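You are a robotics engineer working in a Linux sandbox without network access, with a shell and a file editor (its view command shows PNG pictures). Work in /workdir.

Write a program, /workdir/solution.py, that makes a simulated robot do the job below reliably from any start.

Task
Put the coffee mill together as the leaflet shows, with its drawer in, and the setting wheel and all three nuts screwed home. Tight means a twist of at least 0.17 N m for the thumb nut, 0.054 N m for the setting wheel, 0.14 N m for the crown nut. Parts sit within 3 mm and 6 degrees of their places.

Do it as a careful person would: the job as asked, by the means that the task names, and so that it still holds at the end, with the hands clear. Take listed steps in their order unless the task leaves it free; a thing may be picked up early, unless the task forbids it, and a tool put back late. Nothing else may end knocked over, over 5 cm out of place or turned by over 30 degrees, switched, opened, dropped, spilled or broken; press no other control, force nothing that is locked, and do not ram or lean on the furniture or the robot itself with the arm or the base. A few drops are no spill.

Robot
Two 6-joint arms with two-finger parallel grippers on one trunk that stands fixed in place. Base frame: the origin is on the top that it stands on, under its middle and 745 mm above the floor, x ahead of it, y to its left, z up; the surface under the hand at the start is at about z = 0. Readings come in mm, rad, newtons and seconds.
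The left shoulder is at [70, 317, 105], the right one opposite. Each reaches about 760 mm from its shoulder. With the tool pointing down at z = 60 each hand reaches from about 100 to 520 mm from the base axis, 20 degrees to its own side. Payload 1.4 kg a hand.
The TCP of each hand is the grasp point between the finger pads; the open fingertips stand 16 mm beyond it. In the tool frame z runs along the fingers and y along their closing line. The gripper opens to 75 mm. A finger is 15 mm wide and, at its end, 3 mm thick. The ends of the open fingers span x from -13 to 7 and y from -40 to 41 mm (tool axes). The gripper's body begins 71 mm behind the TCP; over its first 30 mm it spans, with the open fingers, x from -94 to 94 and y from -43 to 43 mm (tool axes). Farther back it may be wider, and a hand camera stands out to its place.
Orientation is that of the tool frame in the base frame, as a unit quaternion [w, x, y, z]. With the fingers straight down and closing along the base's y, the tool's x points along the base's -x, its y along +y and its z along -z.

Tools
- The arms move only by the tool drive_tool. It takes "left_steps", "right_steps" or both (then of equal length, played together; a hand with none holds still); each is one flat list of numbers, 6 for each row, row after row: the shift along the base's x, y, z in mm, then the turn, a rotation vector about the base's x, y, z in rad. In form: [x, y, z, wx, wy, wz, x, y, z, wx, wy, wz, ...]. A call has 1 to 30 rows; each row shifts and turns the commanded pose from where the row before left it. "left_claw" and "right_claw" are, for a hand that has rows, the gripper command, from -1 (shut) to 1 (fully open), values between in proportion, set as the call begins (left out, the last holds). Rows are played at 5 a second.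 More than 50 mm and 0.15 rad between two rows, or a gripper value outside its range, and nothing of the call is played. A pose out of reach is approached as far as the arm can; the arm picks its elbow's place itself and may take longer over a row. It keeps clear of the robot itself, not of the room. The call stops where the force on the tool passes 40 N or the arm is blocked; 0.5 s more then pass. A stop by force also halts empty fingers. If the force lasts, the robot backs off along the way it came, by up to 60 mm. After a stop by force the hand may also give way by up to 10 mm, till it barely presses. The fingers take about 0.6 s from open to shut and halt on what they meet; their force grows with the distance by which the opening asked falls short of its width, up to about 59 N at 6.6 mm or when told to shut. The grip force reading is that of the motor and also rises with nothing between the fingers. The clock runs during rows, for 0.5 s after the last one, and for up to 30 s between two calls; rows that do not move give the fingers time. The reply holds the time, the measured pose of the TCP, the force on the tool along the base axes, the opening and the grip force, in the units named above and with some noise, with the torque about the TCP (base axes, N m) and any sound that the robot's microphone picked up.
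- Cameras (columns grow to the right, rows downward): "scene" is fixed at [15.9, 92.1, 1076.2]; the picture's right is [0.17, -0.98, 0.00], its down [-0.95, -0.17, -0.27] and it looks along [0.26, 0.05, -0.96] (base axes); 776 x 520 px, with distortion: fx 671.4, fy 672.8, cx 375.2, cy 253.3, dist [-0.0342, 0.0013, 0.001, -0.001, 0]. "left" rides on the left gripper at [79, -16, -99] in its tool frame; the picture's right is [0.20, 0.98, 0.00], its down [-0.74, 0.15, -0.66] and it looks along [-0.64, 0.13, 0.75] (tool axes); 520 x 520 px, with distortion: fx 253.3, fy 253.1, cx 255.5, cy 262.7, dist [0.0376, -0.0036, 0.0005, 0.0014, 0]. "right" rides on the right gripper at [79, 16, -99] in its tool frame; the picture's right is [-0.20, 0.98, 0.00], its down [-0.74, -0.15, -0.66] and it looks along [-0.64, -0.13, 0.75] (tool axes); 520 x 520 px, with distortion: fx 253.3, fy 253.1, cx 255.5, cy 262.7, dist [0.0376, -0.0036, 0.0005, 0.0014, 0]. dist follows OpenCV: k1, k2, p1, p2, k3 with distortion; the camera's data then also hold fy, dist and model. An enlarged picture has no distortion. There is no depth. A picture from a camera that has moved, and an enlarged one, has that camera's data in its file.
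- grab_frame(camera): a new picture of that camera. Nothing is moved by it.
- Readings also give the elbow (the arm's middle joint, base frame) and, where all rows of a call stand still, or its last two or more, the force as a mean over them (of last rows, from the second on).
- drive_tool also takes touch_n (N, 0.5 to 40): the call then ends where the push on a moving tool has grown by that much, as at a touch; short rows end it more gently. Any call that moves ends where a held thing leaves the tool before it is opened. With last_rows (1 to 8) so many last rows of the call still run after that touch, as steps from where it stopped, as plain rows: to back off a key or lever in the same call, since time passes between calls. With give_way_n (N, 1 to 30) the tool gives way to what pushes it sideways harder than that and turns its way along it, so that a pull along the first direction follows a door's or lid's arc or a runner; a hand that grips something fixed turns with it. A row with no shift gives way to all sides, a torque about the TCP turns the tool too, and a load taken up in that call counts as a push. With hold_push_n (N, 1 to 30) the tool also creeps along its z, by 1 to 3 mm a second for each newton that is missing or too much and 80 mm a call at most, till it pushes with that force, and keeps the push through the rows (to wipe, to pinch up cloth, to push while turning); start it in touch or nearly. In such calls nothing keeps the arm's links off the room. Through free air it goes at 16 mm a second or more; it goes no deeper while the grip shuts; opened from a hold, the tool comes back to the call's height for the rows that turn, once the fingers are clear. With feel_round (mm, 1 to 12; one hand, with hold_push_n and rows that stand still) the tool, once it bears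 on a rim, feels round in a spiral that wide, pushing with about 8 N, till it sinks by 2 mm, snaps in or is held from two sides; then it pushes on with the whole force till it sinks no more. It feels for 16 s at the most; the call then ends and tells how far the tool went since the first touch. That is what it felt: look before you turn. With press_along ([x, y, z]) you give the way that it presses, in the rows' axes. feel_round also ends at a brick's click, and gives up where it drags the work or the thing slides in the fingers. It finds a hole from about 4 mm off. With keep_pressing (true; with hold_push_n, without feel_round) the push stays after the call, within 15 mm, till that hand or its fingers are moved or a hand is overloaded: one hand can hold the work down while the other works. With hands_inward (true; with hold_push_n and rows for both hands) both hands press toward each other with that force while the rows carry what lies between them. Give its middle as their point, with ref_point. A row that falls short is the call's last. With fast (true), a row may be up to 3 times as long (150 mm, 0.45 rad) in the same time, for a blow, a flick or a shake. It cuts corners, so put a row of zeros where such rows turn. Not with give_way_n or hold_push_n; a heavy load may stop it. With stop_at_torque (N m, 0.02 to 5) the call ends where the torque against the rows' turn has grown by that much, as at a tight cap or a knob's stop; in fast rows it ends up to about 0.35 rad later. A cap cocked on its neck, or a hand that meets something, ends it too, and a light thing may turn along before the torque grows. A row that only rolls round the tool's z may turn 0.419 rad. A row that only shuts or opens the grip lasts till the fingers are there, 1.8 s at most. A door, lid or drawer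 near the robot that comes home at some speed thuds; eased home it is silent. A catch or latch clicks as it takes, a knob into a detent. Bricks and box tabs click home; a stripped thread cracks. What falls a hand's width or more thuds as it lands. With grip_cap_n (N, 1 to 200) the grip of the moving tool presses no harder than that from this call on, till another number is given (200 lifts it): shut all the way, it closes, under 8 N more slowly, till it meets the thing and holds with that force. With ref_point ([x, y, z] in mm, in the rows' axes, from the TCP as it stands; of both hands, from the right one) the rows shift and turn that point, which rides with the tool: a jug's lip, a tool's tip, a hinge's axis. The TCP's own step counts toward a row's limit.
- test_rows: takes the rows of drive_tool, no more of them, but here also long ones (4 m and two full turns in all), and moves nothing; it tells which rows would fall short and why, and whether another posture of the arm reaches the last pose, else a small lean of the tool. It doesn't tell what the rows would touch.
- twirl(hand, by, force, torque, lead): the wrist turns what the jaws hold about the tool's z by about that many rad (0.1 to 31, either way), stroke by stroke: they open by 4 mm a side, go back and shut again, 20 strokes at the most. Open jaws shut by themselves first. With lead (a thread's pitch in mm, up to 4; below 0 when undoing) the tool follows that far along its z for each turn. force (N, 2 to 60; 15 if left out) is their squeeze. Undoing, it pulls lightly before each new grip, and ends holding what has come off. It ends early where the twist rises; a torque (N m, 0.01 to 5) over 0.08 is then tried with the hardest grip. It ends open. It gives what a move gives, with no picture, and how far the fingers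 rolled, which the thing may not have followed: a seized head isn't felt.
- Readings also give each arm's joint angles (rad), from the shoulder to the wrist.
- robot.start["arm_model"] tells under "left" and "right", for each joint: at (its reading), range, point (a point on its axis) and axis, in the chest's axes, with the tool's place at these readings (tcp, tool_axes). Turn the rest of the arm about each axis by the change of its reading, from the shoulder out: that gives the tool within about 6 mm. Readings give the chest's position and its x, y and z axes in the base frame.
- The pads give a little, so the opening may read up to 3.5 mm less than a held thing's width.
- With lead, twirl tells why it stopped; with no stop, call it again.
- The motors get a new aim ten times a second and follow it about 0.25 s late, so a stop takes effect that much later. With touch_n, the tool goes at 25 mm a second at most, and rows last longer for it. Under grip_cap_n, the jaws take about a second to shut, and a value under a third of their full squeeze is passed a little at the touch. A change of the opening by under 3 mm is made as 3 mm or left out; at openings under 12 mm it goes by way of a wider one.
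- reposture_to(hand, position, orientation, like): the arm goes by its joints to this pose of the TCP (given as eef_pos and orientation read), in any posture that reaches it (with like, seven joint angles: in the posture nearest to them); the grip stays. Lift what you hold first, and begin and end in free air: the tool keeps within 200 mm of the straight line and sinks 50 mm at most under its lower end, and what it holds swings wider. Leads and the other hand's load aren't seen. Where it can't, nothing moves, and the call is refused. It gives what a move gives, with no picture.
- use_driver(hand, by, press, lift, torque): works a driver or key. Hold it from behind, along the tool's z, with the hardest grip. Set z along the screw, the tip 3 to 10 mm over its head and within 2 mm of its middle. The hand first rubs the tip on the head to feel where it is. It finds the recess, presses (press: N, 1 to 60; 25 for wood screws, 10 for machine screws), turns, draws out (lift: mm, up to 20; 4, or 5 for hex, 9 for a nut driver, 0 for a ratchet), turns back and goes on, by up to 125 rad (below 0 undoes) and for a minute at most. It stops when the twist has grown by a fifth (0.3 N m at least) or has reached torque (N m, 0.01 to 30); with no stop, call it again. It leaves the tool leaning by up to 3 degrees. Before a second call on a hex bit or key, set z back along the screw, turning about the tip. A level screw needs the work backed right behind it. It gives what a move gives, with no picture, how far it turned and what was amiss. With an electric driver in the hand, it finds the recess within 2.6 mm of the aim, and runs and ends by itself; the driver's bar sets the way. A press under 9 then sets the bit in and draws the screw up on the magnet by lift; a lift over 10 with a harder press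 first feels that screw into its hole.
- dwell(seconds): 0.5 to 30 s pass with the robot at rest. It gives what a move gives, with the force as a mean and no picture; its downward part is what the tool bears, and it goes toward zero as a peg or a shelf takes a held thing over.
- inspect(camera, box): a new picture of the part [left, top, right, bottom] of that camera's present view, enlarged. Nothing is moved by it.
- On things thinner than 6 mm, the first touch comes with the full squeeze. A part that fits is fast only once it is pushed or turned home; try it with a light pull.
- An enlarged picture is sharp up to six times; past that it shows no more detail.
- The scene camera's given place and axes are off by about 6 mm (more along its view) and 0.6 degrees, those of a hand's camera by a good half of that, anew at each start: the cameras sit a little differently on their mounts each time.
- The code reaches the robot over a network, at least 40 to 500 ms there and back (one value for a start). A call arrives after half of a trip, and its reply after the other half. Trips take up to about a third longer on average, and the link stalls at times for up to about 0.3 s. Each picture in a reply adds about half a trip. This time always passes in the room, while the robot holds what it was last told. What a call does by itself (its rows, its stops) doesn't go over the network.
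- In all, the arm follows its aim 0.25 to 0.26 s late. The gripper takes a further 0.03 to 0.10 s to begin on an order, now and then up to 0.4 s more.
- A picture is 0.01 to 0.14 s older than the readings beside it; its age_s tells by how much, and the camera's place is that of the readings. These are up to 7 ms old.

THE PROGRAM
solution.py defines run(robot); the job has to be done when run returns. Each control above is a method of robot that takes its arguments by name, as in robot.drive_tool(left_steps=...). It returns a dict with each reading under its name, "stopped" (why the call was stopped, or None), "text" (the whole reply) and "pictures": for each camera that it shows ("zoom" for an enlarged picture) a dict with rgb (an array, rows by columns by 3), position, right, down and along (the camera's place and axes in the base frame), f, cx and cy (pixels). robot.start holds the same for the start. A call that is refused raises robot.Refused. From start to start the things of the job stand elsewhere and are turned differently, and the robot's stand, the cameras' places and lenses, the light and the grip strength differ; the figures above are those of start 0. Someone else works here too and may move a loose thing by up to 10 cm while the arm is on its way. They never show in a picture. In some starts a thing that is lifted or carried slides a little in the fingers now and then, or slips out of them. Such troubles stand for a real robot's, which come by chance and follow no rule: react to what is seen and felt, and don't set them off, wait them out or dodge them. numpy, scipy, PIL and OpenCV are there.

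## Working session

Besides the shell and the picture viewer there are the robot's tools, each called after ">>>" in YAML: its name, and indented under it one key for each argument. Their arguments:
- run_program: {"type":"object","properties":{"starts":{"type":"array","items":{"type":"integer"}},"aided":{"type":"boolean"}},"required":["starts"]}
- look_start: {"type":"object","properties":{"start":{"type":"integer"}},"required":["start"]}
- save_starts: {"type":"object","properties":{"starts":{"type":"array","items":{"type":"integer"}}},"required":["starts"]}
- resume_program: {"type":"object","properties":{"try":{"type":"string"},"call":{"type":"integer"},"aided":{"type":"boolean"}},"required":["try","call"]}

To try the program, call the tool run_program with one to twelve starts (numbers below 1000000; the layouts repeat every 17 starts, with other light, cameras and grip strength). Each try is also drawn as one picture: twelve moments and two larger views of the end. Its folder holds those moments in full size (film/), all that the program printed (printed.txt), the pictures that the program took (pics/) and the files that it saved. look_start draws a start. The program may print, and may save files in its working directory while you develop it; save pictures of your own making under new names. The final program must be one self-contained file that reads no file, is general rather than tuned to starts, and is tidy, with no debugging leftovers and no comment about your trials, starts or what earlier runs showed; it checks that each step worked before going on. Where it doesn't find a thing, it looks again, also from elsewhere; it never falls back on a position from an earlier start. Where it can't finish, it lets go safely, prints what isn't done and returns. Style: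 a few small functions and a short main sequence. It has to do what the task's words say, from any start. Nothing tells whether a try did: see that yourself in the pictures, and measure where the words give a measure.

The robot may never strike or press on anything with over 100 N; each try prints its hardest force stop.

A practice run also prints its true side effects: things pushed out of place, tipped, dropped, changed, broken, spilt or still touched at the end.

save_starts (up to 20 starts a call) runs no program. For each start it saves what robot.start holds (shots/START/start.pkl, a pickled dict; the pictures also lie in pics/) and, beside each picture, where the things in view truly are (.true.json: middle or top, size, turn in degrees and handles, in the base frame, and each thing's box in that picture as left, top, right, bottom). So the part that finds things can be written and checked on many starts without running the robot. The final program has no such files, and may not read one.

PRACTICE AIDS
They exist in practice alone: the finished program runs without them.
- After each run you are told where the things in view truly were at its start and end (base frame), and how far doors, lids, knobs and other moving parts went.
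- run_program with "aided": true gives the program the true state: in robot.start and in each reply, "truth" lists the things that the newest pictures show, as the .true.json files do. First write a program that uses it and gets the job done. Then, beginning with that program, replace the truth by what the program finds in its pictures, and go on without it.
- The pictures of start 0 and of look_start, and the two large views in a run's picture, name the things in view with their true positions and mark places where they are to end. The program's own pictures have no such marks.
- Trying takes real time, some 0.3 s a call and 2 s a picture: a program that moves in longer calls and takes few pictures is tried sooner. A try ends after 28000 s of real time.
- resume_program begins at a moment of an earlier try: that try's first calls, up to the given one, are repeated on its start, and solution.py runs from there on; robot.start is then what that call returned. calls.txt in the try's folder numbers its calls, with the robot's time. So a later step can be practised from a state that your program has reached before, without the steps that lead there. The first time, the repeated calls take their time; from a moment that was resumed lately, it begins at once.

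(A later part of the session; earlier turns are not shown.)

```bash
cd /workdir && cat src/g_bench.py src/h_lookout.py src/i_handling.py
```

```text
# ---------------------------------------------------------------- moving among the things

class Bench:
    """The robot and what it knows of the things on the table. `holder` is the arm that holds a part, the `load`,
    by a `grip`; `hold` is its tool's pose in that part's frame."""

    def __init__(self, robot):
        self.link = Link(robot)
        self.arms = [Arm(self.link, side) for side in ("left", "right")]
        self.cameras = {arm: Camera(self.link, arm.side, arm) for arm in self.arms}
        self.scene = Camera(self.link, "scene")
        self.box, self.parts = Part("box", "box"), parts_in_order()
        self.drawer, self.crank = self.parts[0], self.parts[-2]
        self.boards = [Part("first board", "board"), Part("second board", "board")]
        self.fixtures = [TRUNK]
        self.holder = self.load = self.grip = self.hold = None
        self.skew = np.eye(4)

    def mill(self, *but):
        return sum((part.mesh.moved(part.place) for part in self.parts if part.place is not None and part not in but),
                   self.box.mesh)

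    def mesh_of(self, thing):
        return self.mill() if thing is self.box else thing.mesh

    def hands(self):
        return [mesh for arm in self.arms for mesh in arm.meshes()]

    def things(self, *but):
        """The meshes of the mill and the loose parts where they stand, but for some."""
        return [(self.mill(*but) if thing is self.box else thing.mesh).moved(thing.pose)
                for thing in [*self.parts, self.box] if thing.pose is not None and thing not in but]

    def others(self, *but):
        return self.hands() + self.things(*but)

    def relief(self, margin, *but):
        """The things in the way. Where parts are yet to be found, all counts as tall as the tallest part."""
        if any(board.pose is None for board in self.boards):
            ground = [block(*TABLE[0], *TABLE[1], 0, 120)]
        else:
            tall = 107 * (sum(part.pose is None and part.place is None for part in self.parts) > 1)
            ground = [board.mesh.moved(at(z=tall) @ board.pose) for board in self.boards]
        return Relief([*self.fixtures, *self.things(*but), *ground], margin)

    def other(self, arm):
        return self.arms[arm is self.arms[0]]

    def nearest(self, pose):
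        return min(self.arms, key=lambda arm: arm.distance(pose))

    def is_clear(self, arm, waypoints):
        """Whether an arm keeps clear of the other one and of the trunk."""
        body = self.other(arm).skeleton(self.other(arm).joints())
        balls = np.vstack([arm.skeleton(joints) for joints in waypoints])
        return norm(balls[:, None] - body).min() > 135 and norm(balls[:, :2]).min() > 100

    def route(self, arm, pose, way=DOWN):
        if arm is self.holder:
            return arm.route(pose, self.relief(21, self.load), apply(inv(self.hold), self.load.mesh.points), way)
        return arm.route(pose, self.relief(21, *[self.load] * bool(self.holder)))

    def move(self, arm, pose, way=DOWN, opening=None):
        """Takes a hand to a pose. The other hand makes room."""
        waypoints = self.route(arm, pose, way)
        if not self.is_clear(arm, waypoints):
            self.withdraw(self.other(arm))
        arm.travel(waypoints, opening=opening)

    def withdraw(self, arm, bearing=30):
        """Takes a hand to its own side."""
        stand = at(*arm.foot, 0, np.sign(arm.foot[1]) * bearing) @ pointing(240, 0, 175, 0, 20)
        arm.travel(self.route(arm, stand), opening=None if arm is self.holder else FULL_OPENING)

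    def park(self):
        for arm in self.arms:
            self.withdraw(arm, 95)

    def overlook(self, arm, spot, spin=0, lean=15, height=200, opening=FULL_OPENING):
        """Takes a hand to where its camera looks down on a spot, or as near to that as it can. Returns the camera."""
        bearing, ahead = arm.bearing(spot), height * np.tan(np.radians(0.7 * lean + 10))
        wished = at(*spot[:2, 3], height, bearing + spin) @ pointing(-ahead, 0, 0, 0, lean)
        easy = at(*arm.foot, 0, np.clip(bearing, -75, 75)) @ pointing(250, 0, 170, spin, 25)
        stands = (nudge(wished, gap(wished, easy) * share) for share in np.linspace(0, 1, 21))
        stand = next((stand for stand in stands if arm.distance(stand) < 450 and arm.reaches(stand)), easy)
        lift = self.relief(20).depth(apply(stand, hand_points(opening))) + 15
        self.move(arm, arm.over(stand, max(lift, 0)), opening=opening)
        return self.cameras[arm]


# ---------------------------------------------------------------- finding the things

class Lookout(Bench):
    def survey(self):
        """Finds the leaflet, the box, the boards and the parts, and the robot's own errors on the way."""
        self.park()
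        self.fixtures += self.find_leaflet(self.scene.look())
        self.find([self.box])
        calibration = Calibration(list(self.cameras.values()), [self.box, *self.boards])
        for arm in self.arms:
            for opening, *stand in ((62, 0, 12, 190), (30, 60, 20, 185), (62, 0, 45, 200), (62, -60, 15, 175)):
                camera = self.overlook(arm, self.box.pose, *stand, opening)
                if stand[0] >= 0:
                    self.gauge_fingers(calibration, camera)
                self.gauge(calibration, camera, self.box)
            self.withdraw(arm, 95)
        self.find(self.boards)
        for board in self.boards:
            self.find([board], [board.pose])
        for arm in self.arms:
            near, far = sorted(self.boards, key=lambda board: arm.distance(board.pose))
            for board, *stand in ((far, 0, 20, 150), (far, 40, 5, 120), (near, 55, 12, 160), (near, 0, 12, 185),
                                  (near, -55, 22, 160), (near, 0, 0, 130)):
                self.gauge(calibration, self.overlook(arm, board.pose, *stand), board)
        self.find(self.parts, [board.pose for board in self.boards])

    def find_leaflet(self, view):
        """The leaflet's stand, from the near edge of the largest white patch; nothing if it isn't seen."""
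        pixels = np.moveaxis(np.mgrid[:view.size[1], :view.size[0]][::-1], 0, -1)
        whiteness = view.rgb.min(2) * (view.on_plane(pixels, 0)[..., 0] > 330)
        paper = cv2.morphologyEx(np.uint8(whiteness > 0.55 * np.percentile(whiteness, 99)), cv2.MORPH_CLOSE, np.ones((5, 5)))
        patch = max(cv2.findContours(paper, cv2.RETR_EXTERNAL, cv2.CHAIN_APPROX_SIMPLE)[0], key=cv2.contourArea)
        corners = view.on_plane(cv2.approxPolyDP(cv2.convexHull(patch), 4, True)[:, 0], 0)
        sides = [side for side in np.stack([corners, np.roll(corners, 1, 0)], 1) if abs(side[0, 1] - side[1, 1]) > 150]
        if not sides:
            return []
        right, left = sorted(min(sides, key=lambda side: side[:, 0].sum()), key=lambda corner: corner[1])
        width = norm(left - right)
        hidden = max(420 - width, 0)
        stand = solid(*[outline(0.4 * z, 250, -hidden, width + hidden, z, 0) for z in (0, 20, 45, 80, 120, 170, 220, 280)])
        return [stand.moved(at(*right, np.degrees(np.arctan2(right[0] - left[0], left[1] - right[1]))))]

    def gauge_fingers(self, calibration, camera):
        """Tells the calibration where a camera sees its own fingers."""
        pose, mesh = camera.arm.pose(), fingers(camera.arm.opening())
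        view = camera.look(apply(pose, [[0, -42, 25], [0, 42, 25], [0, 0, -25]]), 14)
        starts = [slide(view, mesh, at(*view.pose[:3, 2] * depth) @ pose, 7) for depth in (0, -6, 6, -12, 12)]
        found = best_of(fit([view], [Guess(mesh, start, [5, 5, 5, 1, 1, 1])], [PALM.moved(pose)], (16, 8, 4, 3))
                        for start in starts)
        if found.support > 0.6:
            calibration.add(camera, view, None, found)

    def gauge(self, calibration, camera, landmark):
        """Tells the calibration where a camera sees the box or a board."""
        view, others = camera.look(apply(landmark.pose, landmark.mesh.points), 35), self.others(landmark)
        if landmark is self.box:
            start, slack = swivel(view, landmark.mesh, landmark.pose, others), [15, 15, 15, 5, 5, 5]
        else:
            start, slack = slide(view, landmark.mesh, landmark.pose, 30, others, np.eye(4), (-2, 0, 2)), [6, 6, 4, 1.2, 1.2, 2]
        found = fit([view], [Guess(landmark.mesh, start, slack)], others, (18, 10, 5, 3, 3))
        if found.support > 0.55:
            calibration.add(camera, view, landmark, found)

    def lookouts(self, spots):
        """Takes the hands from stand to stand, and gives the cameras to look with: first over some spots, then the
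        fixed one, then all over the table."""
        for spin in (0, -50, 50) if spots else ():
            yield list({self.overlook(self.nearest(spot), spot, spin) for spot in spots})
        self.park()
        yield [self.scene]
        near = spots[0] if spots else at(330, 0)
        sweep = [at(x, y) for x in (230, 400) for y in range(-480, 561, 130)]
        for spot in sorted(sweep, key=lambda spot: norm(gap(spot, near)[:2])):
            yield [self.overlook(self.nearest(spot), spot)]
            yield [self.scene]

    def find(self, things, spots=()):
        """Finds things anew."""
        for cameras in self.lookouts(spots):
            views = [(camera, camera.look()) for camera in cameras]
            things = [thing for thing in things if not self.identify(thing, views)]
            if not things:
                return
        raise Trouble(f"the {things[0].name} can't be found")

    def identify(self, thing, views):
        """Looks closely at the likeliest places of a thing in some cameras' views. Returns whether it is found."""
        mesh, tint, covers = self.mesh_of(thing), TINTS[thing.kind], self.others(thing)
        twins = [twin for twin in self.boards + self.parts
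                 if twin.kind == thing.kind and twin is not thing and twin.pose is not None]
        covers += [twin.mesh.moved(twin.pose) for twin in twins]
        rest = at(z=np.mean(thing.levels()))
        places = [(score * likeness(view.tint_of(mesh.moved(pose), covers), tint) ** 0.5, pose, camera)
                  for camera, view in views for score, pose in search(view, mesh, tint, rest, thing.symmetry, covers)]
        best = (0.55, None)
        for score, pose, camera in sorted(places, key=lambda place: -place[0])[:4]:
            if score < 0.1 or best[0] > 0.7:
                break
            view, middle = camera.look(apply(pose, mesh.points), 20), at(*(mesh.points.min(0) + mesh.points.max(0)) / 2)
            turns = [pose @ middle @ at(yaw=yaw) @ inv(middle) for yaw in range(0, thing.symmetry, 90)]
            guess = self.locate(view, thing, turns, 20)
            is_new = all(norm(gap(twin.pose, guess.pose)[:2]) > np.ptp(mesh.points[:, 0]) / 2 + 5 for twin in twins)
            if is_new and guess.seen > 60 and likeness(view.tint_of(mesh.moved(guess.pose), covers), tint) > 0.4:
                best = max(best, (guess.support, guess.pose), key=lambda pair: pair[0])
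        if best[1] is not None:
            thing.pose = best[1]
        return best[1] is not None

    def locate(self, view, thing, poses, reach):
        """Fits a thing to a picture, near one of some poses. A part may also lie higher, lower or tilted."""
        mesh, others = self.mesh_of(thing), self.others(thing)
        yaws = np.arange(-2, 3) * reach / 5 if thing.symmetry > ROUND and reach > 10 else [0]

        def sought(poses, slack):
            starts = (slide(view, mesh, pose, reach, others, np.eye(4), yaws) for pose in poses)
            return best_of(fit([view], [Guess(mesh, start, slack)], others, (12, 6, 4, 3)) for start in starts)

        guess, is_part = sought(poses, [8, 8, 8, 2, 2, 6]), thing in self.parts
        if is_part and guess.support < 0.62:
            changes = [at(z=-8), at(z=8), roll(13), roll(-13), pitch(13), pitch(-13)]
            guess = best_of([guess, sought([upright(guess.pose) @ change for change in changes], [8, 8, 8, 6, 6, 6])])
        eye, (*_, height) = view.pose[:3, 3], guess.pose[:3, 3]
        level = min(thing.levels(), key=lambda level: abs(level - height))
        if not is_part or tilt_of(guess.pose) < 5 and abs(level - height) < 4.1:
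            flat = at(*eye + (guess.pose[:3, 3] - eye) * (level - eye[2]) / (height - eye[2]), yaw_of(guess.pose))
            resting = fit([view], [Guess(mesh, flat, [5, 5, 0.8, 0.1, 0.1, 6])], others, (6, 3))
            if resting.support > guess.support - 0.1:
                guess, flat = resting, upright(resting.pose)
            if guess is resting or not is_part:
                guess.pose = flat
        return guess

    def sight(self, arm, thing, reach=20):
        """Looks at a thing that stands about where it is thought to be."""
        for reach in (reach, 45):
            view = self.cameras[arm].look(apply(thing.pose, self.mesh_of(thing).points), reach + 5)
            if thing is self.box and self.crank.place is not None:
                self.follow_crank(view)
            guess = self.locate(view, thing, [thing.pose], reach)
            if guess.support > 0.55:
                thing.pose = guess.pose
                return
        raise Trouble(f"the {thing.name} isn't where it was")

    def follow_crank(self, view):
        """Finds how the crank is turned on the mill."""
        mesh, others = self.crank.mesh, self.others(self.crank)
        for yaws in ([0], range(0, 360, 4)):
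            start = slide(view, mesh, self.box.pose @ self.crank.place, 3, others, np.eye(4), yaws)
            guess = fit([view], [Guess(mesh, start, [1.5, 1.5, 1, 0.5, 0.5, 5])], others, (12, 6, 4, 3))
            if guess.support > 0.55:
                self.crank.place = at(*self.crank.place[:3, 3], yaw_of(inv(self.box.pose) @ guess.pose))
                return


# ---------------------------------------------------------------- taking things up and putting them down

class Handling(Lookout):
    def holds(self, arm, grip, pose, relief):
        """The ways in which an arm can take a part that lies at a pose, the best first."""
        outline = hand_points(abs(grip.width) + 16)
        for lean in grip.leans:
            holds = [grip.hold(heading, lean) for heading in grip.headings]
            for hold in sorted(holds, key=lambda hold: arm.spin(pose @ hold)):
                if relief.depth(apply(pose @ hold, outline)) < 3 and arm.reaches(pose @ hold, at(z=45) @ pose @ hold):
                    yield hold

    def approach(self, arm, thing, hold, opening, above=45):
        """Brings a hand down to a pose in the frame of a thing, looking at the thing on the way."""
        self.move(arm, arm.over(thing.pose @ hold, above), opening=opening)
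        self.sight(arm, thing)
        arm.aim(arm.over(thing.pose @ hold, above - 10), tolerance=2)
        self.sight(arm, thing, 5)
        waypoints = arm.path(*[arm.over(thing.pose @ hold, z) for z in np.linspace(above - 12, 0, 4)])
        arm.follow(arm.backed_off(waypoints[0]) + waypoints[1:], stride=25)
        arm.land(thing.pose @ hold)

    def grasp(self, arm, part, hold, grip, above=45):
        """Grips a part; hold is the tool's pose in the part's frame. Where the fingers miss it, they go deeper."""
        self.approach(arm, part, hold, grip.open, above)
        if not grip.fits(arm.grip(grip.shut)):
            arm.grip(grip.open)
            arm.land(at(z=-3) @ part.pose @ hold)
            if not grip.fits(arm.grip(grip.shut)):
                arm.grip(grip.open)
                raise Trouble(f"the fingers missed the {part.name}")
        carried = inv(arm.pose()) @ part.pose
        self.holder, self.load, self.grip = arm, part, grip
        self.hold = inv(at(0, -apply(carried, grip.point)[1]) @ carried)

    def take(self, arm, part, hold, grip):
        self.grasp(arm, part, hold, grip)
        part.origin = part.pose
        arm.shift(z=30)
        self.check_hold()

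    def release(self, arm, grip):
        arm.grip(min(grip.width + 10, FULL_OPENING) if grip.width > 0 else 20)
        self.holder = None

    def set_down(self, spot):
        """Sets the held part down on a spot."""
        arm = self.holder
        self.move(arm, at(z=22) @ spot @ self.hold)
        self.check_hold()
        arm.aim(at(z=15) @ spot @ self.hold)
        arm.glide(spot @ self.hold, stride=6)
        arm.land(at(z=1) @ spot @ self.hold)
        self.load.pose = spot
        self.release(arm, self.grip)
        arm.rise(50)

    def held(self, pose=None):
        """A guess of where the held part is."""
        if not self.grip.fits(self.holder.opening()):
            raise Trouble(f"the {self.load.name} has slipped")
        tool = self.holder.pose()
        return Guess(self.load.mesh, tool @ inv(self.hold) if pose is None else pose, [1.5, 0.7, 1.5, 1, 3, 2], tool[:3, :3])

    def check_hold(self):
        """Looks how the held part lies between the fingers, where it may have slid or swung."""
        part, tool, others = self.load, self.holder.pose(), self.others(self.load)
        pose = self.held().pose
        view = self.cameras[self.holder].look(apply(pose, part.mesh.points), 12)
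        pivot = tool @ at(z=10)
        for swings in ([0], range(-30, 31, 5)):
            swung = [pivot @ pitch(swing) @ inv(pivot) @ pose for swing in swings]
            starts = [pose] + [slide(view, part.mesh, start, 10, others, tool @ roll(90)) for start in swung]
            guess = best_of(fit([view], [self.held(start)], others, (14, 7, 4, 3)) for start in starts)
            if guess.support > 0.65:
                break
        if guess.support < 0.45:
            raise Trouble(f"the {part.name} isn't seen between the fingers")
        self.hold, part.pose = inv(guess.pose) @ tool, guess.pose

    def put_aside(self, arm, part, grip, cost, suits):
        """Puts a part on a cheap, free spot of the table that suits."""
        relief, wide = self.relief(6, part), self.relief(24, part)
        spots = [at(x, y, 0, yaw) for x in range(120, 400, 15) for y in range(-540, 541, 15) for yaw in range(0, 360, 30)]
        spots = sorted((spot for spot in spots if not wide.under(apply(spot, part.mesh.points)).any()), key=cost)
        for hold in self.holds(arm, grip, part.pose, relief):
            for spot in spots[:3000]:
                if (arm.spin(spot @ hold) < 70 and arm.reaches(spot @ hold) and suits(spot)
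                        and relief.depth(apply(spot @ hold, hand_points(abs(grip.width) + 16))) < 3):
                    self.take(arm, part, hold, grip)
                    return self.set_down(spot)
        raise Trouble(f"there is no room to put down the {part.name}")

    def box_holds(self, stand, relief):
        """The arms and holds with which the box can be slid to a stand."""
        poses = [nudge(self.box.pose, gap(self.box.pose, stand) * share) for share in np.linspace(1, 0, 7)]
        foot = np.mgrid[-72:73:12, -87:70:12, 0:1].reshape(3, -1).T
        if any(relief.under(apply(pose, foot)).any() for pose in poses[:-2]):
            return
        for lean in self.box.grip.leans:
            for arm in sorted(self.arms, key=lambda arm: arm.distance(stand)):
                for heading in self.box.grip.headings:
                    hold = self.box.grip.hold(heading, lean)
                    if arm.reaches(*[pose @ hold for pose in poses[::2]]):
                        yield arm, hold

    def move_box(self, cost, suits):
        """Brings the box to a cheap stand that suits, in up to three slides."""
        stands = [at(x, y, 0, yaw) for x in range(170, 340, 15) for y in range(-180, 181, 15) for yaw in range(0, 360, 10)]
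        costs, relief = np.array([cost(stand) for stand in stands]), self.relief(12, self.box)
        for _ in range(3):
            now = cost(self.box.pose) if suits(self.box.pose) else np.inf
            ways = np.array([norm(stand[:2, 3] - self.box.pose[:2, 3]) + abs(wrap(yaw_of(stand) - yaw_of(self.box.pose)))
                             for stand in stands])
            better = (stands[k] for k in np.argsort(costs + 0.15 * ways) if costs[k] < now - 40)
            way = next(((stand, *way) for stand in better if suits(stand) for way in self.box_holds(stand, relief)), None)
            if way is None:
                break
            self.slide_box(*way)

    def slide_box(self, stand, arm, hold):
        """Slides the box with the fingers spread in its hole."""
        self.withdraw(self.other(arm))
        self.grasp(arm, self.box, hold, self.box.grip, 95)
        self.holder = None
        step, hold = gap(self.box.pose, stand) * [1, 1, 0, 0, 0, 1], inv(self.box.pose) @ at(z=-2) @ arm.pose()
        arm.follow(arm.path(*[nudge(self.box.pose, step * k / 8) @ hold for k in range(1, 9)]), stride=15)
        goal = arm.aimed
        for _ in range(3):
            arm.follow([arm.aimed + 0.7 * (goal - arm.joints())], stride=15, onward=True)
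        arm.follow([arm.joints()], onward=True)
        moved = arm.pose() @ inv(hold)
        self.box.pose = at(*moved[:2, 3], 0, yaw_of(moved))
        arm.grip(10)
        arm.rise(100)
        self.sight(arm, self.box)
```

```bash
cd /workdir && cat src/j_fitting.py src/k_screwing.py
```

```text
# ---------------------------------------------------------------- putting parts on the mill, while the other hand watches

class Fitting(Handling):
    def watch(self, arm, target):
        """Takes a hand to where its camera sees a point of the mill from another side than the working hand's."""
        camera, worker = self.cameras[arm], self.other(arm)
        target, wide, low = apply(self.box.pose, target), self.relief(40), self.relief(21)
        across, outline, now = unit(target - self.cameras[worker].pose()[:3, 3]), hand_points(FULL_OPENING), arm.pose()
        stands = [now] + [at(*arm.foot, 0, bearing) @ pointing(reach, 0, 190, spin, lean) for bearing in range(-70, 71, 10)
                          for reach in range(220, 421, 50) for spin in range(-90, 91, 15) for lean in (30, 45)]
        around = target + np.vstack([np.eye(3), -np.eye(3), np.zeros(3)]) * 18
        hidden = View(camera.picture, camera.given @ camera.mount).hidden(
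            np.vstack([apply(inv(stand), around) for stand in stands]), [fingers(FULL_OPENING)]).reshape(len(stands), -1)

        def cost(stand):
            eye = stand @ camera.given
            ray = target - eye[:3, 3]
            heading, aside = np.degrees(np.arctan2(ray[1], ray[0])), np.degrees(np.arccos(unit(ray) @ eye[:3, 2]))
            return (80 * abs(unit(ray) @ across) + 0.1 * norm(ray) + 5 * max(aside - 28, 0)
                    + 3 * max(28 - abs(wrap(heading - yaw_of(self.box.pose), 180)), 0)
                    + 0.1 * arm.spin(stand) + min(0.3 * norm((stand - now)[:3, 3]), 12))

        def is_free(stand):
            points = apply(stand, outline)
            return (wide.depth(points) < -15 and norm(points[:, :2] - target[:2]).min() > 130
                    and arm.solve(stand) is not None and self.is_clear(arm, arm.route(stand, low)))

        order = np.argsort([cost(stand) for stand in stands] + 10 * hidden.sum(1))
        stand = next((stands[k] for k in order if is_free(stands[k])), now)
        if stand is not now:
            self.move(arm, stand, opening=FULL_OPENING)
        self.sight(arm, self.box)
        self.skew = np.eye(4)

    def both_look(self, arm, points, load, reach):
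        """Takes a picture of some points with either hand, and lines both up on the mill, the working hand and its load."""
        watcher = self.other(arm)
        own = self.cameras[arm].look(points, least=100)
        side = self.cameras[watcher].look(apply(inv(self.skew), points), least=110)
        side.pose = self.skew @ side.pose
        hand, mill = sum(load, arm.meshes()[0]), self.mill()
        self.box.pose = slide(side, mill, self.box.pose, reach, [hand, *self.hands()])
        stand, shifts = mill.moved(self.box.pose), np.mgrid[-6:7, -6:7, -5:6].reshape(3, -1).T * reach / 6
        score = (own.match(*own.contour(stand, [hand, *self.hands()], 9), shifts, 3)
                 + side.match(*side.contour(hand, [stand, *watcher.meshes()], 9), -shifts, 3))
        shift = at(*shifts[score.argmax()])
        self.box.pose, side.pose = shift @ self.box.pose, shift @ side.pose
        return own, side

    def fit_mill(self, arm, views, part, guess, *loose):
        """Fits a part, the mill and some loose parts of it to both hands' views. Returns the part's pose on the mill."""
        box = Guess(self.mill(part, *loose), self.box.pose, [1.5, 1.5, 1, 0.3, 0.3, 1.5])
        box.first = upright(box.pose)
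        mates = [Guess(mate.mesh, self.box.pose @ mate.place, [0.5, 0.5, 0.5, 0.3, 0.3, 3]) for mate in loose]
        fit(views, [guess, box, *mates], self.others(part, self.box), (12, 6, 4, 3))
        if box.support < 0.48:
            raise Trouble("the mill isn't where it was")
        self.skew, self.box.pose = views[1].pose @ inv(self.cameras[self.other(arm)].pose()), box.pose
        for mate, found in zip(loose, mates):
            if found.support > 0.5 and mate.is_home(inv(box.pose) @ found.pose):
                mate.settle(inv(box.pose) @ found.pose)
        return inv(box.pose) @ guess.pose

    def compare(self, around=None):
        """Looks at the held part and the mill with both hands, closely where points of the mill are given.

        Returns the part's pose in the box's frame.
        """
        arm, part = self.holder, self.load
        for again in (False, True):
            held = self.held()
            load = part.mesh.moved(held.pose)
            points = np.vstack([load.points, apply(self.box.pose, self.mill().points if around is None else around)])
            views = self.both_look(arm, points, [load], 9 if around is None or again else 4)
            seen = self.fit_mill(arm, views, part, held, *([part.mate] if part.mate and around is not None else []))
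            if held.support > 0.58 or again:
                break
            self.check_hold()
        self.hold, part.pose = inv(held.pose) @ arm.pose(), held.pose
        return seen

    def centred(self, place, height):
        """A place of the held part, moved to a height and onto the axis of its mate."""
        part, place = self.load, at(z=height - place[2, 3]) @ place
        if part.mate and (part.kind != "bridge" or height > 141):
            place[:2, 3] = part.mate.place[:2, 3]
        return place

    def steer(self, place, around, way=DOWN, tolerance=0.8):
        """Brings the held part to a place in the box's frame; it is to go on a way from there."""
        for attempt in range(4):
            seen = self.compare(around if attempt else None)
            place = self.centred(place, place[2, 3])
            if self.load.symmetry == ROUND:
                place = at(*place[:3, 3], yaw_of(seen))
            miss = gap(place, seen)
            if attempt and norm(np.cross(miss[:3], way)) < tolerance and abs(miss[:3] @ way) < 3.5 and norm(miss[3:]) < 0.02:
                return seen
            self.holder.aim(self.box.pose @ place @ self.hold, self.box.pose[:3, :3] @ way, tolerance - 0.1, inv(self.hold))
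        return self.compare(around)

    def present(self, place):
        """Brings the held part over its place, in line with it. Returns where it is, and the points to look at."""
        arm, part, over = self.holder, self.load, self.load.over(place)
        goal = self.box.pose @ over @ self.hold
        outline = np.vstack([apply(goal, hand_points(arm.opening())), apply(self.box.pose @ over, part.mesh.points)])
        above = max(self.relief(10, part).depth(outline) + 12, 8)
        self.move(arm, arm.over(goal, above))
        self.watch(self.other(arm), over[:3, 3])
        self.check_hold()
        if above > 20:
            self.compare()
            arm.glide(self.box.pose @ at(z=above - 8) @ over @ self.hold)
            arm.glide(self.box.pose @ at(z=6) @ over @ self.hold)
        around = apply(over, part.mesh.points * [1, 1, 0] - [0, 0, 20])
        return self.steer(over, around), around

    def peck(self, spot):
        """Lifts the held part off what it has caught on and sets it down on a spot, a few times or till it sinks in."""
        arm = self.holder
        for _ in range(3):
            held = arm.pose() @ inv(self.hold)
            if held[2, 3] < spot[2, 3] - 1.2:
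                break
            tool = nudge(held, 0.6 * gap(held, spot) * [1, 1, 0, 1, 1, 1]) @ self.hold
            lifted, down = arm.path(at(z=13) @ tool, tool)
            arm.follow([lifted, *arm.backed_off(lifted), down], stride=7)

    def rub(self, round_):
        """Moves the held part to and fro over the ledge that it rests on; the shaft in its hole keeps it from straying."""
        arm, held = self.holder, self.holder.pose() @ inv(self.hold)
        twist = np.radians(3 * round_ if self.load is self.crank else 1)
        for heading in 55 * round_ + np.array([0, 90]):
            step = np.r_[(8 + round_) * at(yaw=heading)[:3, 0], 0, 0, twist]
            start = arm.pose() @ inv(self.hold)
            if start[2, 3] > held[2, 3] - 1.2:
                arm.follow(arm.path(*[nudge(start, way * step) @ self.hold for way in (1, -1, 0)]), stride=5)

    def lower(self, place, seen, around):
        """Lowers the held part to its place, and seeks the way where it catches."""
        part = self.load
        end, aimed, stalls = place[2, 3] + part.grip.drop, seen[2, 3], 0
        while (height := seen[2, 3]) > end + 1.5:
            if stalls > 9:
                raise Trouble(f"the {part.name} doesn't go down")
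            ledge = max((entry for entry in part.entries if entry < height + 1.2), default=-99)
            miss = gap(seen, self.centred(place, height)) * [1, 1, 0, 1, 1, part.symmetry > ROUND]
            if height - aimed < 3 + (stalls > 2) * 4 or not stalls and height > ledge + 1.2:
                bottom = max(end - 2, height - 20, ledge - 5 if height < ledge + 7 else ledge + 3) - stalls
                self.holder.glide(self.box.pose @ at(z=bottom - aimed) @ nudge(seen, 0.5 * miss) @ self.hold, stride=10)
                aimed = bottom
            elif height < part.entries[0] - 3 and stalls > 1 and stalls != 6:
                self.rub(stalls - 1)
            else:
                aside = 0.12 * max(stalls - 2, 0) * at(yaw=137 * stalls)[:3, 0]
                self.peck(self.box.pose @ at(*aside) @ nudge(seen, miss))
            seen = self.compare(around)
            stalls = stalls + 1 if seen[2, 3] > height - 1 else 0
        return seen

    def put_down(self, place, seen, around):
        """Lowers the held part to its place and lets go; a threaded one stays in the fingers."""
        arm, part = self.holder, self.load
        seen = self.lower(place, seen, around)
        part.pose = self.holder = None
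        if part.thread:
            return part.settle(seen)
        self.release(arm, part.grip)
        part.place = at(*place[:3, 3], yaw_of(seen))
        arm.rise(45)

    def examine(self, arm, part):
        """Looks where a part sits on the mill, or has stuck on its way there. Returns whether it is seen."""
        way = [nudge(part.place, gap(part.place, part.over(part.place)) * share) for share in np.linspace(0, 1, 40)]
        for places in (way[:1], way):
            points = [apply(self.box.pose @ place, part.mesh.points) for place in (at(z=-20) @ places[0], places[-1])]
            views, others = self.both_look(arm, np.vstack(points), [], 6), self.others(part)
            start = max((self.box.pose @ place for place in places),
                        key=lambda pose: sum(view.score(part.mesh.moved(pose), others) for view in views))
            guess = Guess(part.mesh, start, [1.5, 1.5, 2, 3, 3, 3])
            seen = self.fit_mill(arm, views, part, guess)
            if guess.support > 0.5:
                part.settle(seen)
                return True
        return False

    def push_in(self, depths):
        """Slides the held drawer on till it is home, and lets go."""
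        arm, drawer = self.holder, self.drawer
        inward, start, stand = self.box.pose[:3, :3] @ [0, 1, 0], arm.pose(), self.box.pose
        for depth in depths:
            arm.glide(at(*inward * depth) @ at(z=-min(depth / 50, 2)) @ start, stride=12)
            seen = self.compare(self.box.mesh.points)
            if seen[1, 3] > drawer.home[1, 3] - 0.2:
                break
            if seen[1, 3] < drawer.home[1, 3] - 5 and gap(stand, self.box.pose)[:3] @ inward > 7:
                raise Trouble("the drawer pushes the box away")
        self.release(arm, drawer.grip)
        drawer.place, drawer.pose = seen, None
        arm.shift(*inward * -15 + [0, 0, 40])

    def slide_in(self):
        """Takes the drawer by its knob and puts it into the box. Returns the arm."""
        drawer = self.drawer
        arm, over = self.holder or self.nearest(drawer.pose), drawer.over(drawer.home)
        before = at(0, -18, 8) @ over
        if not self.holder:
            def hold_at(pose):
                return next(self.holds(arm, drawer.grip, pose, relief), None)

            relief = self.relief(6, drawer)
            if hold_at(drawer.pose) is None:
                self.put_aside(arm, drawer, DRAWER_WALL, lambda spot: arm.spin(spot @ drawer.grip.hold(90, 25))
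                               + abs(arm.distance(spot) - 260) + 2 * max(330 - norm(gap(spot, self.box.pose)[:2]), 0),
                               lambda spot: hold_at(spot) is not None)
            self.make_way(arm, before)
            if hold_at(drawer.pose) is None:
                raise Trouble("the drawer's knob is out of reach")
            self.take(arm, drawer, hold_at(drawer.pose), drawer.grip)
        self.move(arm, self.box.pose @ before @ self.hold, self.box.pose[:3, :3] @ [0, 1, 0])
        self.watch(self.other(arm), [0, -90, 40])
        self.check_hold()
        self.steer(over, block(-66, 66, -85, 0, 0, 62).points, (0, 1, 0))
        self.push_in((16, 24, 60, 100, 116, 121, 127))
        return arm

    def make_way(self, arm, before):
        """Stands the box where an arm can slide the drawer in, from a place before it."""
        hold, relief = self.drawer.grip.hold(90, 25), self.relief(12, self.box, self.drawer)
        ends = [at(z=-8) @ before @ hold, self.drawer.home @ hold]
        outline = np.vstack([apply(ends[0], hand_points(35)), apply(at(z=-8) @ before, self.drawer.mesh.points)])

        def cost(stand):
            return sum(3 * max(arm.spin(stand @ end) - 55, 0) + 2 * max(abs(arm.distance(stand @ end) - 310) - 90, 0)
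                       for end in ends)

        self.move_box(cost, lambda stand: relief.depth(apply(stand, outline)) < -2
                      and arm.reaches(*[stand @ end for end in ends]))

    def drawer_gap(self, arm):
        """Looks how far the drawer stands out of the box."""
        self.sight(arm, self.box)
        drawer, others = self.drawer, self.others(self.drawer, self.box)
        view = self.cameras[arm].look(apply(self.box.pose, block(-66, 66, -110, -20, 0, 62).points))
        mill = Guess(self.mill(drawer), slide(view, self.mill(drawer), self.box.pose, 4, others), [2, 2, 1, 0.2, 0.2, 1])
        start = max((mill.pose @ at(0, -out) @ drawer.home for out in range(40)),
                    key=lambda pose: view.score(drawer.mesh.moved(pose), [mill.mesh.moved(mill.pose), *others]))
        guess = fit([view], [Guess(drawer.mesh, start, [1, 2, 0.5, 0.3, 0.3, 1], start[:3, :3]), mill], others, (8, 4, 3))
        return drawer.home[1, 3] - (inv(mill.pose) @ guess.pose)[1, 3]

    def close_drawer(self):
        """Pushes the drawer home with the shut fingertips, if it has crept out."""
        facing = max(self.arms, key=lambda arm: unit(self.box.pose[:2, 3] - arm.foot) @ self.box.pose[:2, 1])
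        for _ in range(4):
            self.overlook(facing, self.box.pose @ self.drawer.home, height=170)
            if (out := self.drawer_gap(facing)) < 1.8:
                self.drawer.place = at(0, -max(out, 0)) @ self.drawer.home
                return
            relief, pose = self.relief(3, self.drawer), self.box.pose @ self.drawer.home
            arm, hold = next(((arm, hold) for arm in (facing, self.other(facing))
                              for hold in self.holds(arm, DRAWER_PUSH, pose, relief)
                              if arm.reaches(pose @ at(0, -out - 10) @ hold)), (None, None))
            if not arm:
                raise Trouble("the drawer's knob is out of reach")
            self.approach(arm, self.box, self.drawer.home @ at(0, -out - 10) @ hold, 0, 70)
            start = arm.pose()
            arm.glide(self.box.pose @ self.drawer.home @ at(0, 11) @ hold, stride=4)
            arm.follow(arm.path(start, arm.over(start, 60)), onward=True)
        raise Trouble("the drawer doesn't stay shut")


# ---------------------------------------------------------------- screwing

class Screwing(Fitting):
    def grip_at(self, arm, part, spin):
        """The tool's pose on a threaded part on the mill, turned by so much from the way that the arm points."""
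        axis = self.box.pose @ part.place
        return at(*axis[:3, 3], arm.bearing(axis)) @ part.grip.hold(spin, 20)

    def sweep(self, arm, part):
        """The least and the most spin with which an arm can grip a threaded part."""
        spins = [spin for spin in np.arange(-75, 76, 7.5) if arm.reaches(self.grip_at(arm, part, spin))]
        if len(spins) < 6:
            raise Trouble(f"the {arm.side} hand can't turn the {part.name}")
        return spins[0], spins[-1]

    def room(self, arm, part):
        """How far the hand can still turn a part clockwise."""
        return wrap(heading_of(arm.pose()) - arm.bearing(self.box.pose @ part.place)) - self.sweep(arm, part)[0]

    def arc(self, arm, part, start, angles, push=0):
        """The waypoints that turn a gripped part clockwise by the angles, from a pose of the tool."""
        centre = (self.box.pose @ part.place)[:3, 3]
        centre += start[:3, 1] * ((start[:3, 3] - centre) @ start[:3, 1])
        return arm.path(*[at(*centre, -angle) @ at(*-centre) @ at(z=-push) @ start for angle in angles])

    def regrip(self, arm, part, spin=90):
        """Takes a new grip on a threaded part, at the start of a stroke if no spin is given."""
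        if arm.opening() < part.grip.width + 5:
            arm.grip(part.grip.open)
        self.sight(arm, self.box, 6)
        spin = np.clip(spin, *self.sweep(arm, part))
        swing = wrap(heading_of(arm.pose()) - heading_of(self.grip_at(arm, part, spin)))
        if abs(swing) > 10:
            arm.follow(self.arc(arm, part, arm.pose(), np.linspace(0, swing, 12)[1:]))
            self.sight(arm, self.box, 6)
        hold = self.grip_at(arm, part, spin)
        for _ in range(3):
            if norm(gap(arm.pose(), hold)[:3]) > 2:
                arm.glide(hold)
        if not part.grip.fits(arm.grip(0)):
            raise Trouble(f"the fingers missed the {part.name}")

    def wind(self, arm, part):
        """Turns the gripped part by a stroke. Returns if it resisted; if not, the hand has gone back open."""
        start, angles = arm.pose(), np.arange(0, max(self.room(arm, part), 0) + 4, 7.5)
        stopped = arm.follow(self.arc(arm, part, start, angles, part.thread.push), stop_at_torque=0.25)
        part.place = at(z=part.thread.lead * wrap(heading_of(arm.pose()) - heading_of(start)) / 360) @ part.place
        if not stopped:
            back = self.arc(arm, part, start, [*angles[::-3], 0])
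            if part.thread.push:
                arm.follow(back[:1], onward=True)
            arm.follow(back, onward=True, fast=True, opening=part.grip.open)
        return bool(stopped)

    def tighten(self, arm, part):
        """Presses on the gripped part and turns it on in small steps. Returns if the twist came up and stayed."""
        thread, start, room = part.thread, arm.pose(), self.room(arm, part)
        arm.aimed, angle, push, twists = arm.joints(), 0, 0, [0] * thread.steps
        while angle < room and np.mean(twists[-thread.steps:]) < thread.twist:
            while thread.press and push < 70 and (lack := thread.press - arm.reading("force")[2]) > 0:
                push += np.clip(lack, 2, 12)
                if arm.follow(self.arc(arm, part, start, [angle], push), stride=5, onward=True):
                    return False
            angle += thread.step
            if arm.follow(self.arc(arm, part, start, angle - np.array([2, 1, 0]) * thread.step / 3, push), onward=True):
                return False
            twists.append(min(arm.reading("wrist_torque")[2], 1.5 * thread.twist))
            if angle > 4 * thread.step and np.mean(twists[-3:]) < thread.twist / 2:
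                break
        arm.follow(self.arc(arm, part, start, [angle - thread.step / 2]), stride=10, onward=True)
        return np.mean(twists[-thread.steps:]) >= thread.twist

    def screw_home(self, arm, part):
        """Screws a gripped part home stroke by stroke, and lets go."""
        home = part.home[2, 3]
        for stroke in range(40):
            if part.place[2, 3] < home - 0.4 or self.wind(arm, part):
                if self.tighten(arm, part):
                    self.release(arm, part.grip)
                    return arm.rise(30)
                part.place[2, 3] = max(part.place[2, 3], home - 0.2)
            elif stroke % 6 == 5:
                reckoned = part.place[2, 3]
                self.examine(arm, part)
                if part.place[2, 3] < reckoned + 1.5:
                    part.place[2, 3] = reckoned
            self.regrip(arm, part)
        raise Trouble(f"the {part.name} doesn't get tight")

    def line_up_crank(self, arm, crown):
        """Turns the crank, by the tight crown nut, till its knob is at the box's right."""
        for _ in range(6):
            self.sight(self.other(arm), self.box, 6)
            self.sight(arm, self.box, 6)
            yaw = yaw_of(self.crank.place)
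            if abs(yaw) < 2.5:
                return
            yaw = np.clip(yaw, -110, 110)
            self.regrip(arm, crown, yaw / 2)
            arm.follow(self.arc(arm, crown, arm.pose(), np.linspace(0, yaw, 8)))
            self.release(arm, crown.grip)
        raise Trouble("the crank isn't in line")

    def set_square(self, arm):
        """Pinches the spindle's square, which turns its flats in line with the box's sides."""
        hold = min((self.box.pose @ SQUARE.hold(heading, 20) for heading in SQUARE.headings), key=arm.spin)
        self.move(arm, at(z=25) @ hold, opening=25)
        hold = inv(self.box.pose) @ hold
        for yaw in (0, 30, 0, -30):
            self.sight(arm, self.box, 6)
            arm.aim(self.box.pose @ at(yaw=yaw) @ hold, tolerance=2)
            surplus = arm.grip(0) - SQUARE.width + 1
            if abs(surplus) < 0.8 and yaw:
                arm.glide(self.box.pose @ hold)
            arm.grip(25)
            if abs(surplus) < 0.8:
                arm.shift(z=25)
                return
            hold = at(z=2 * np.sign(surplus)) @ hold
        raise Trouble("the spindle's square can't be turned in line")
```

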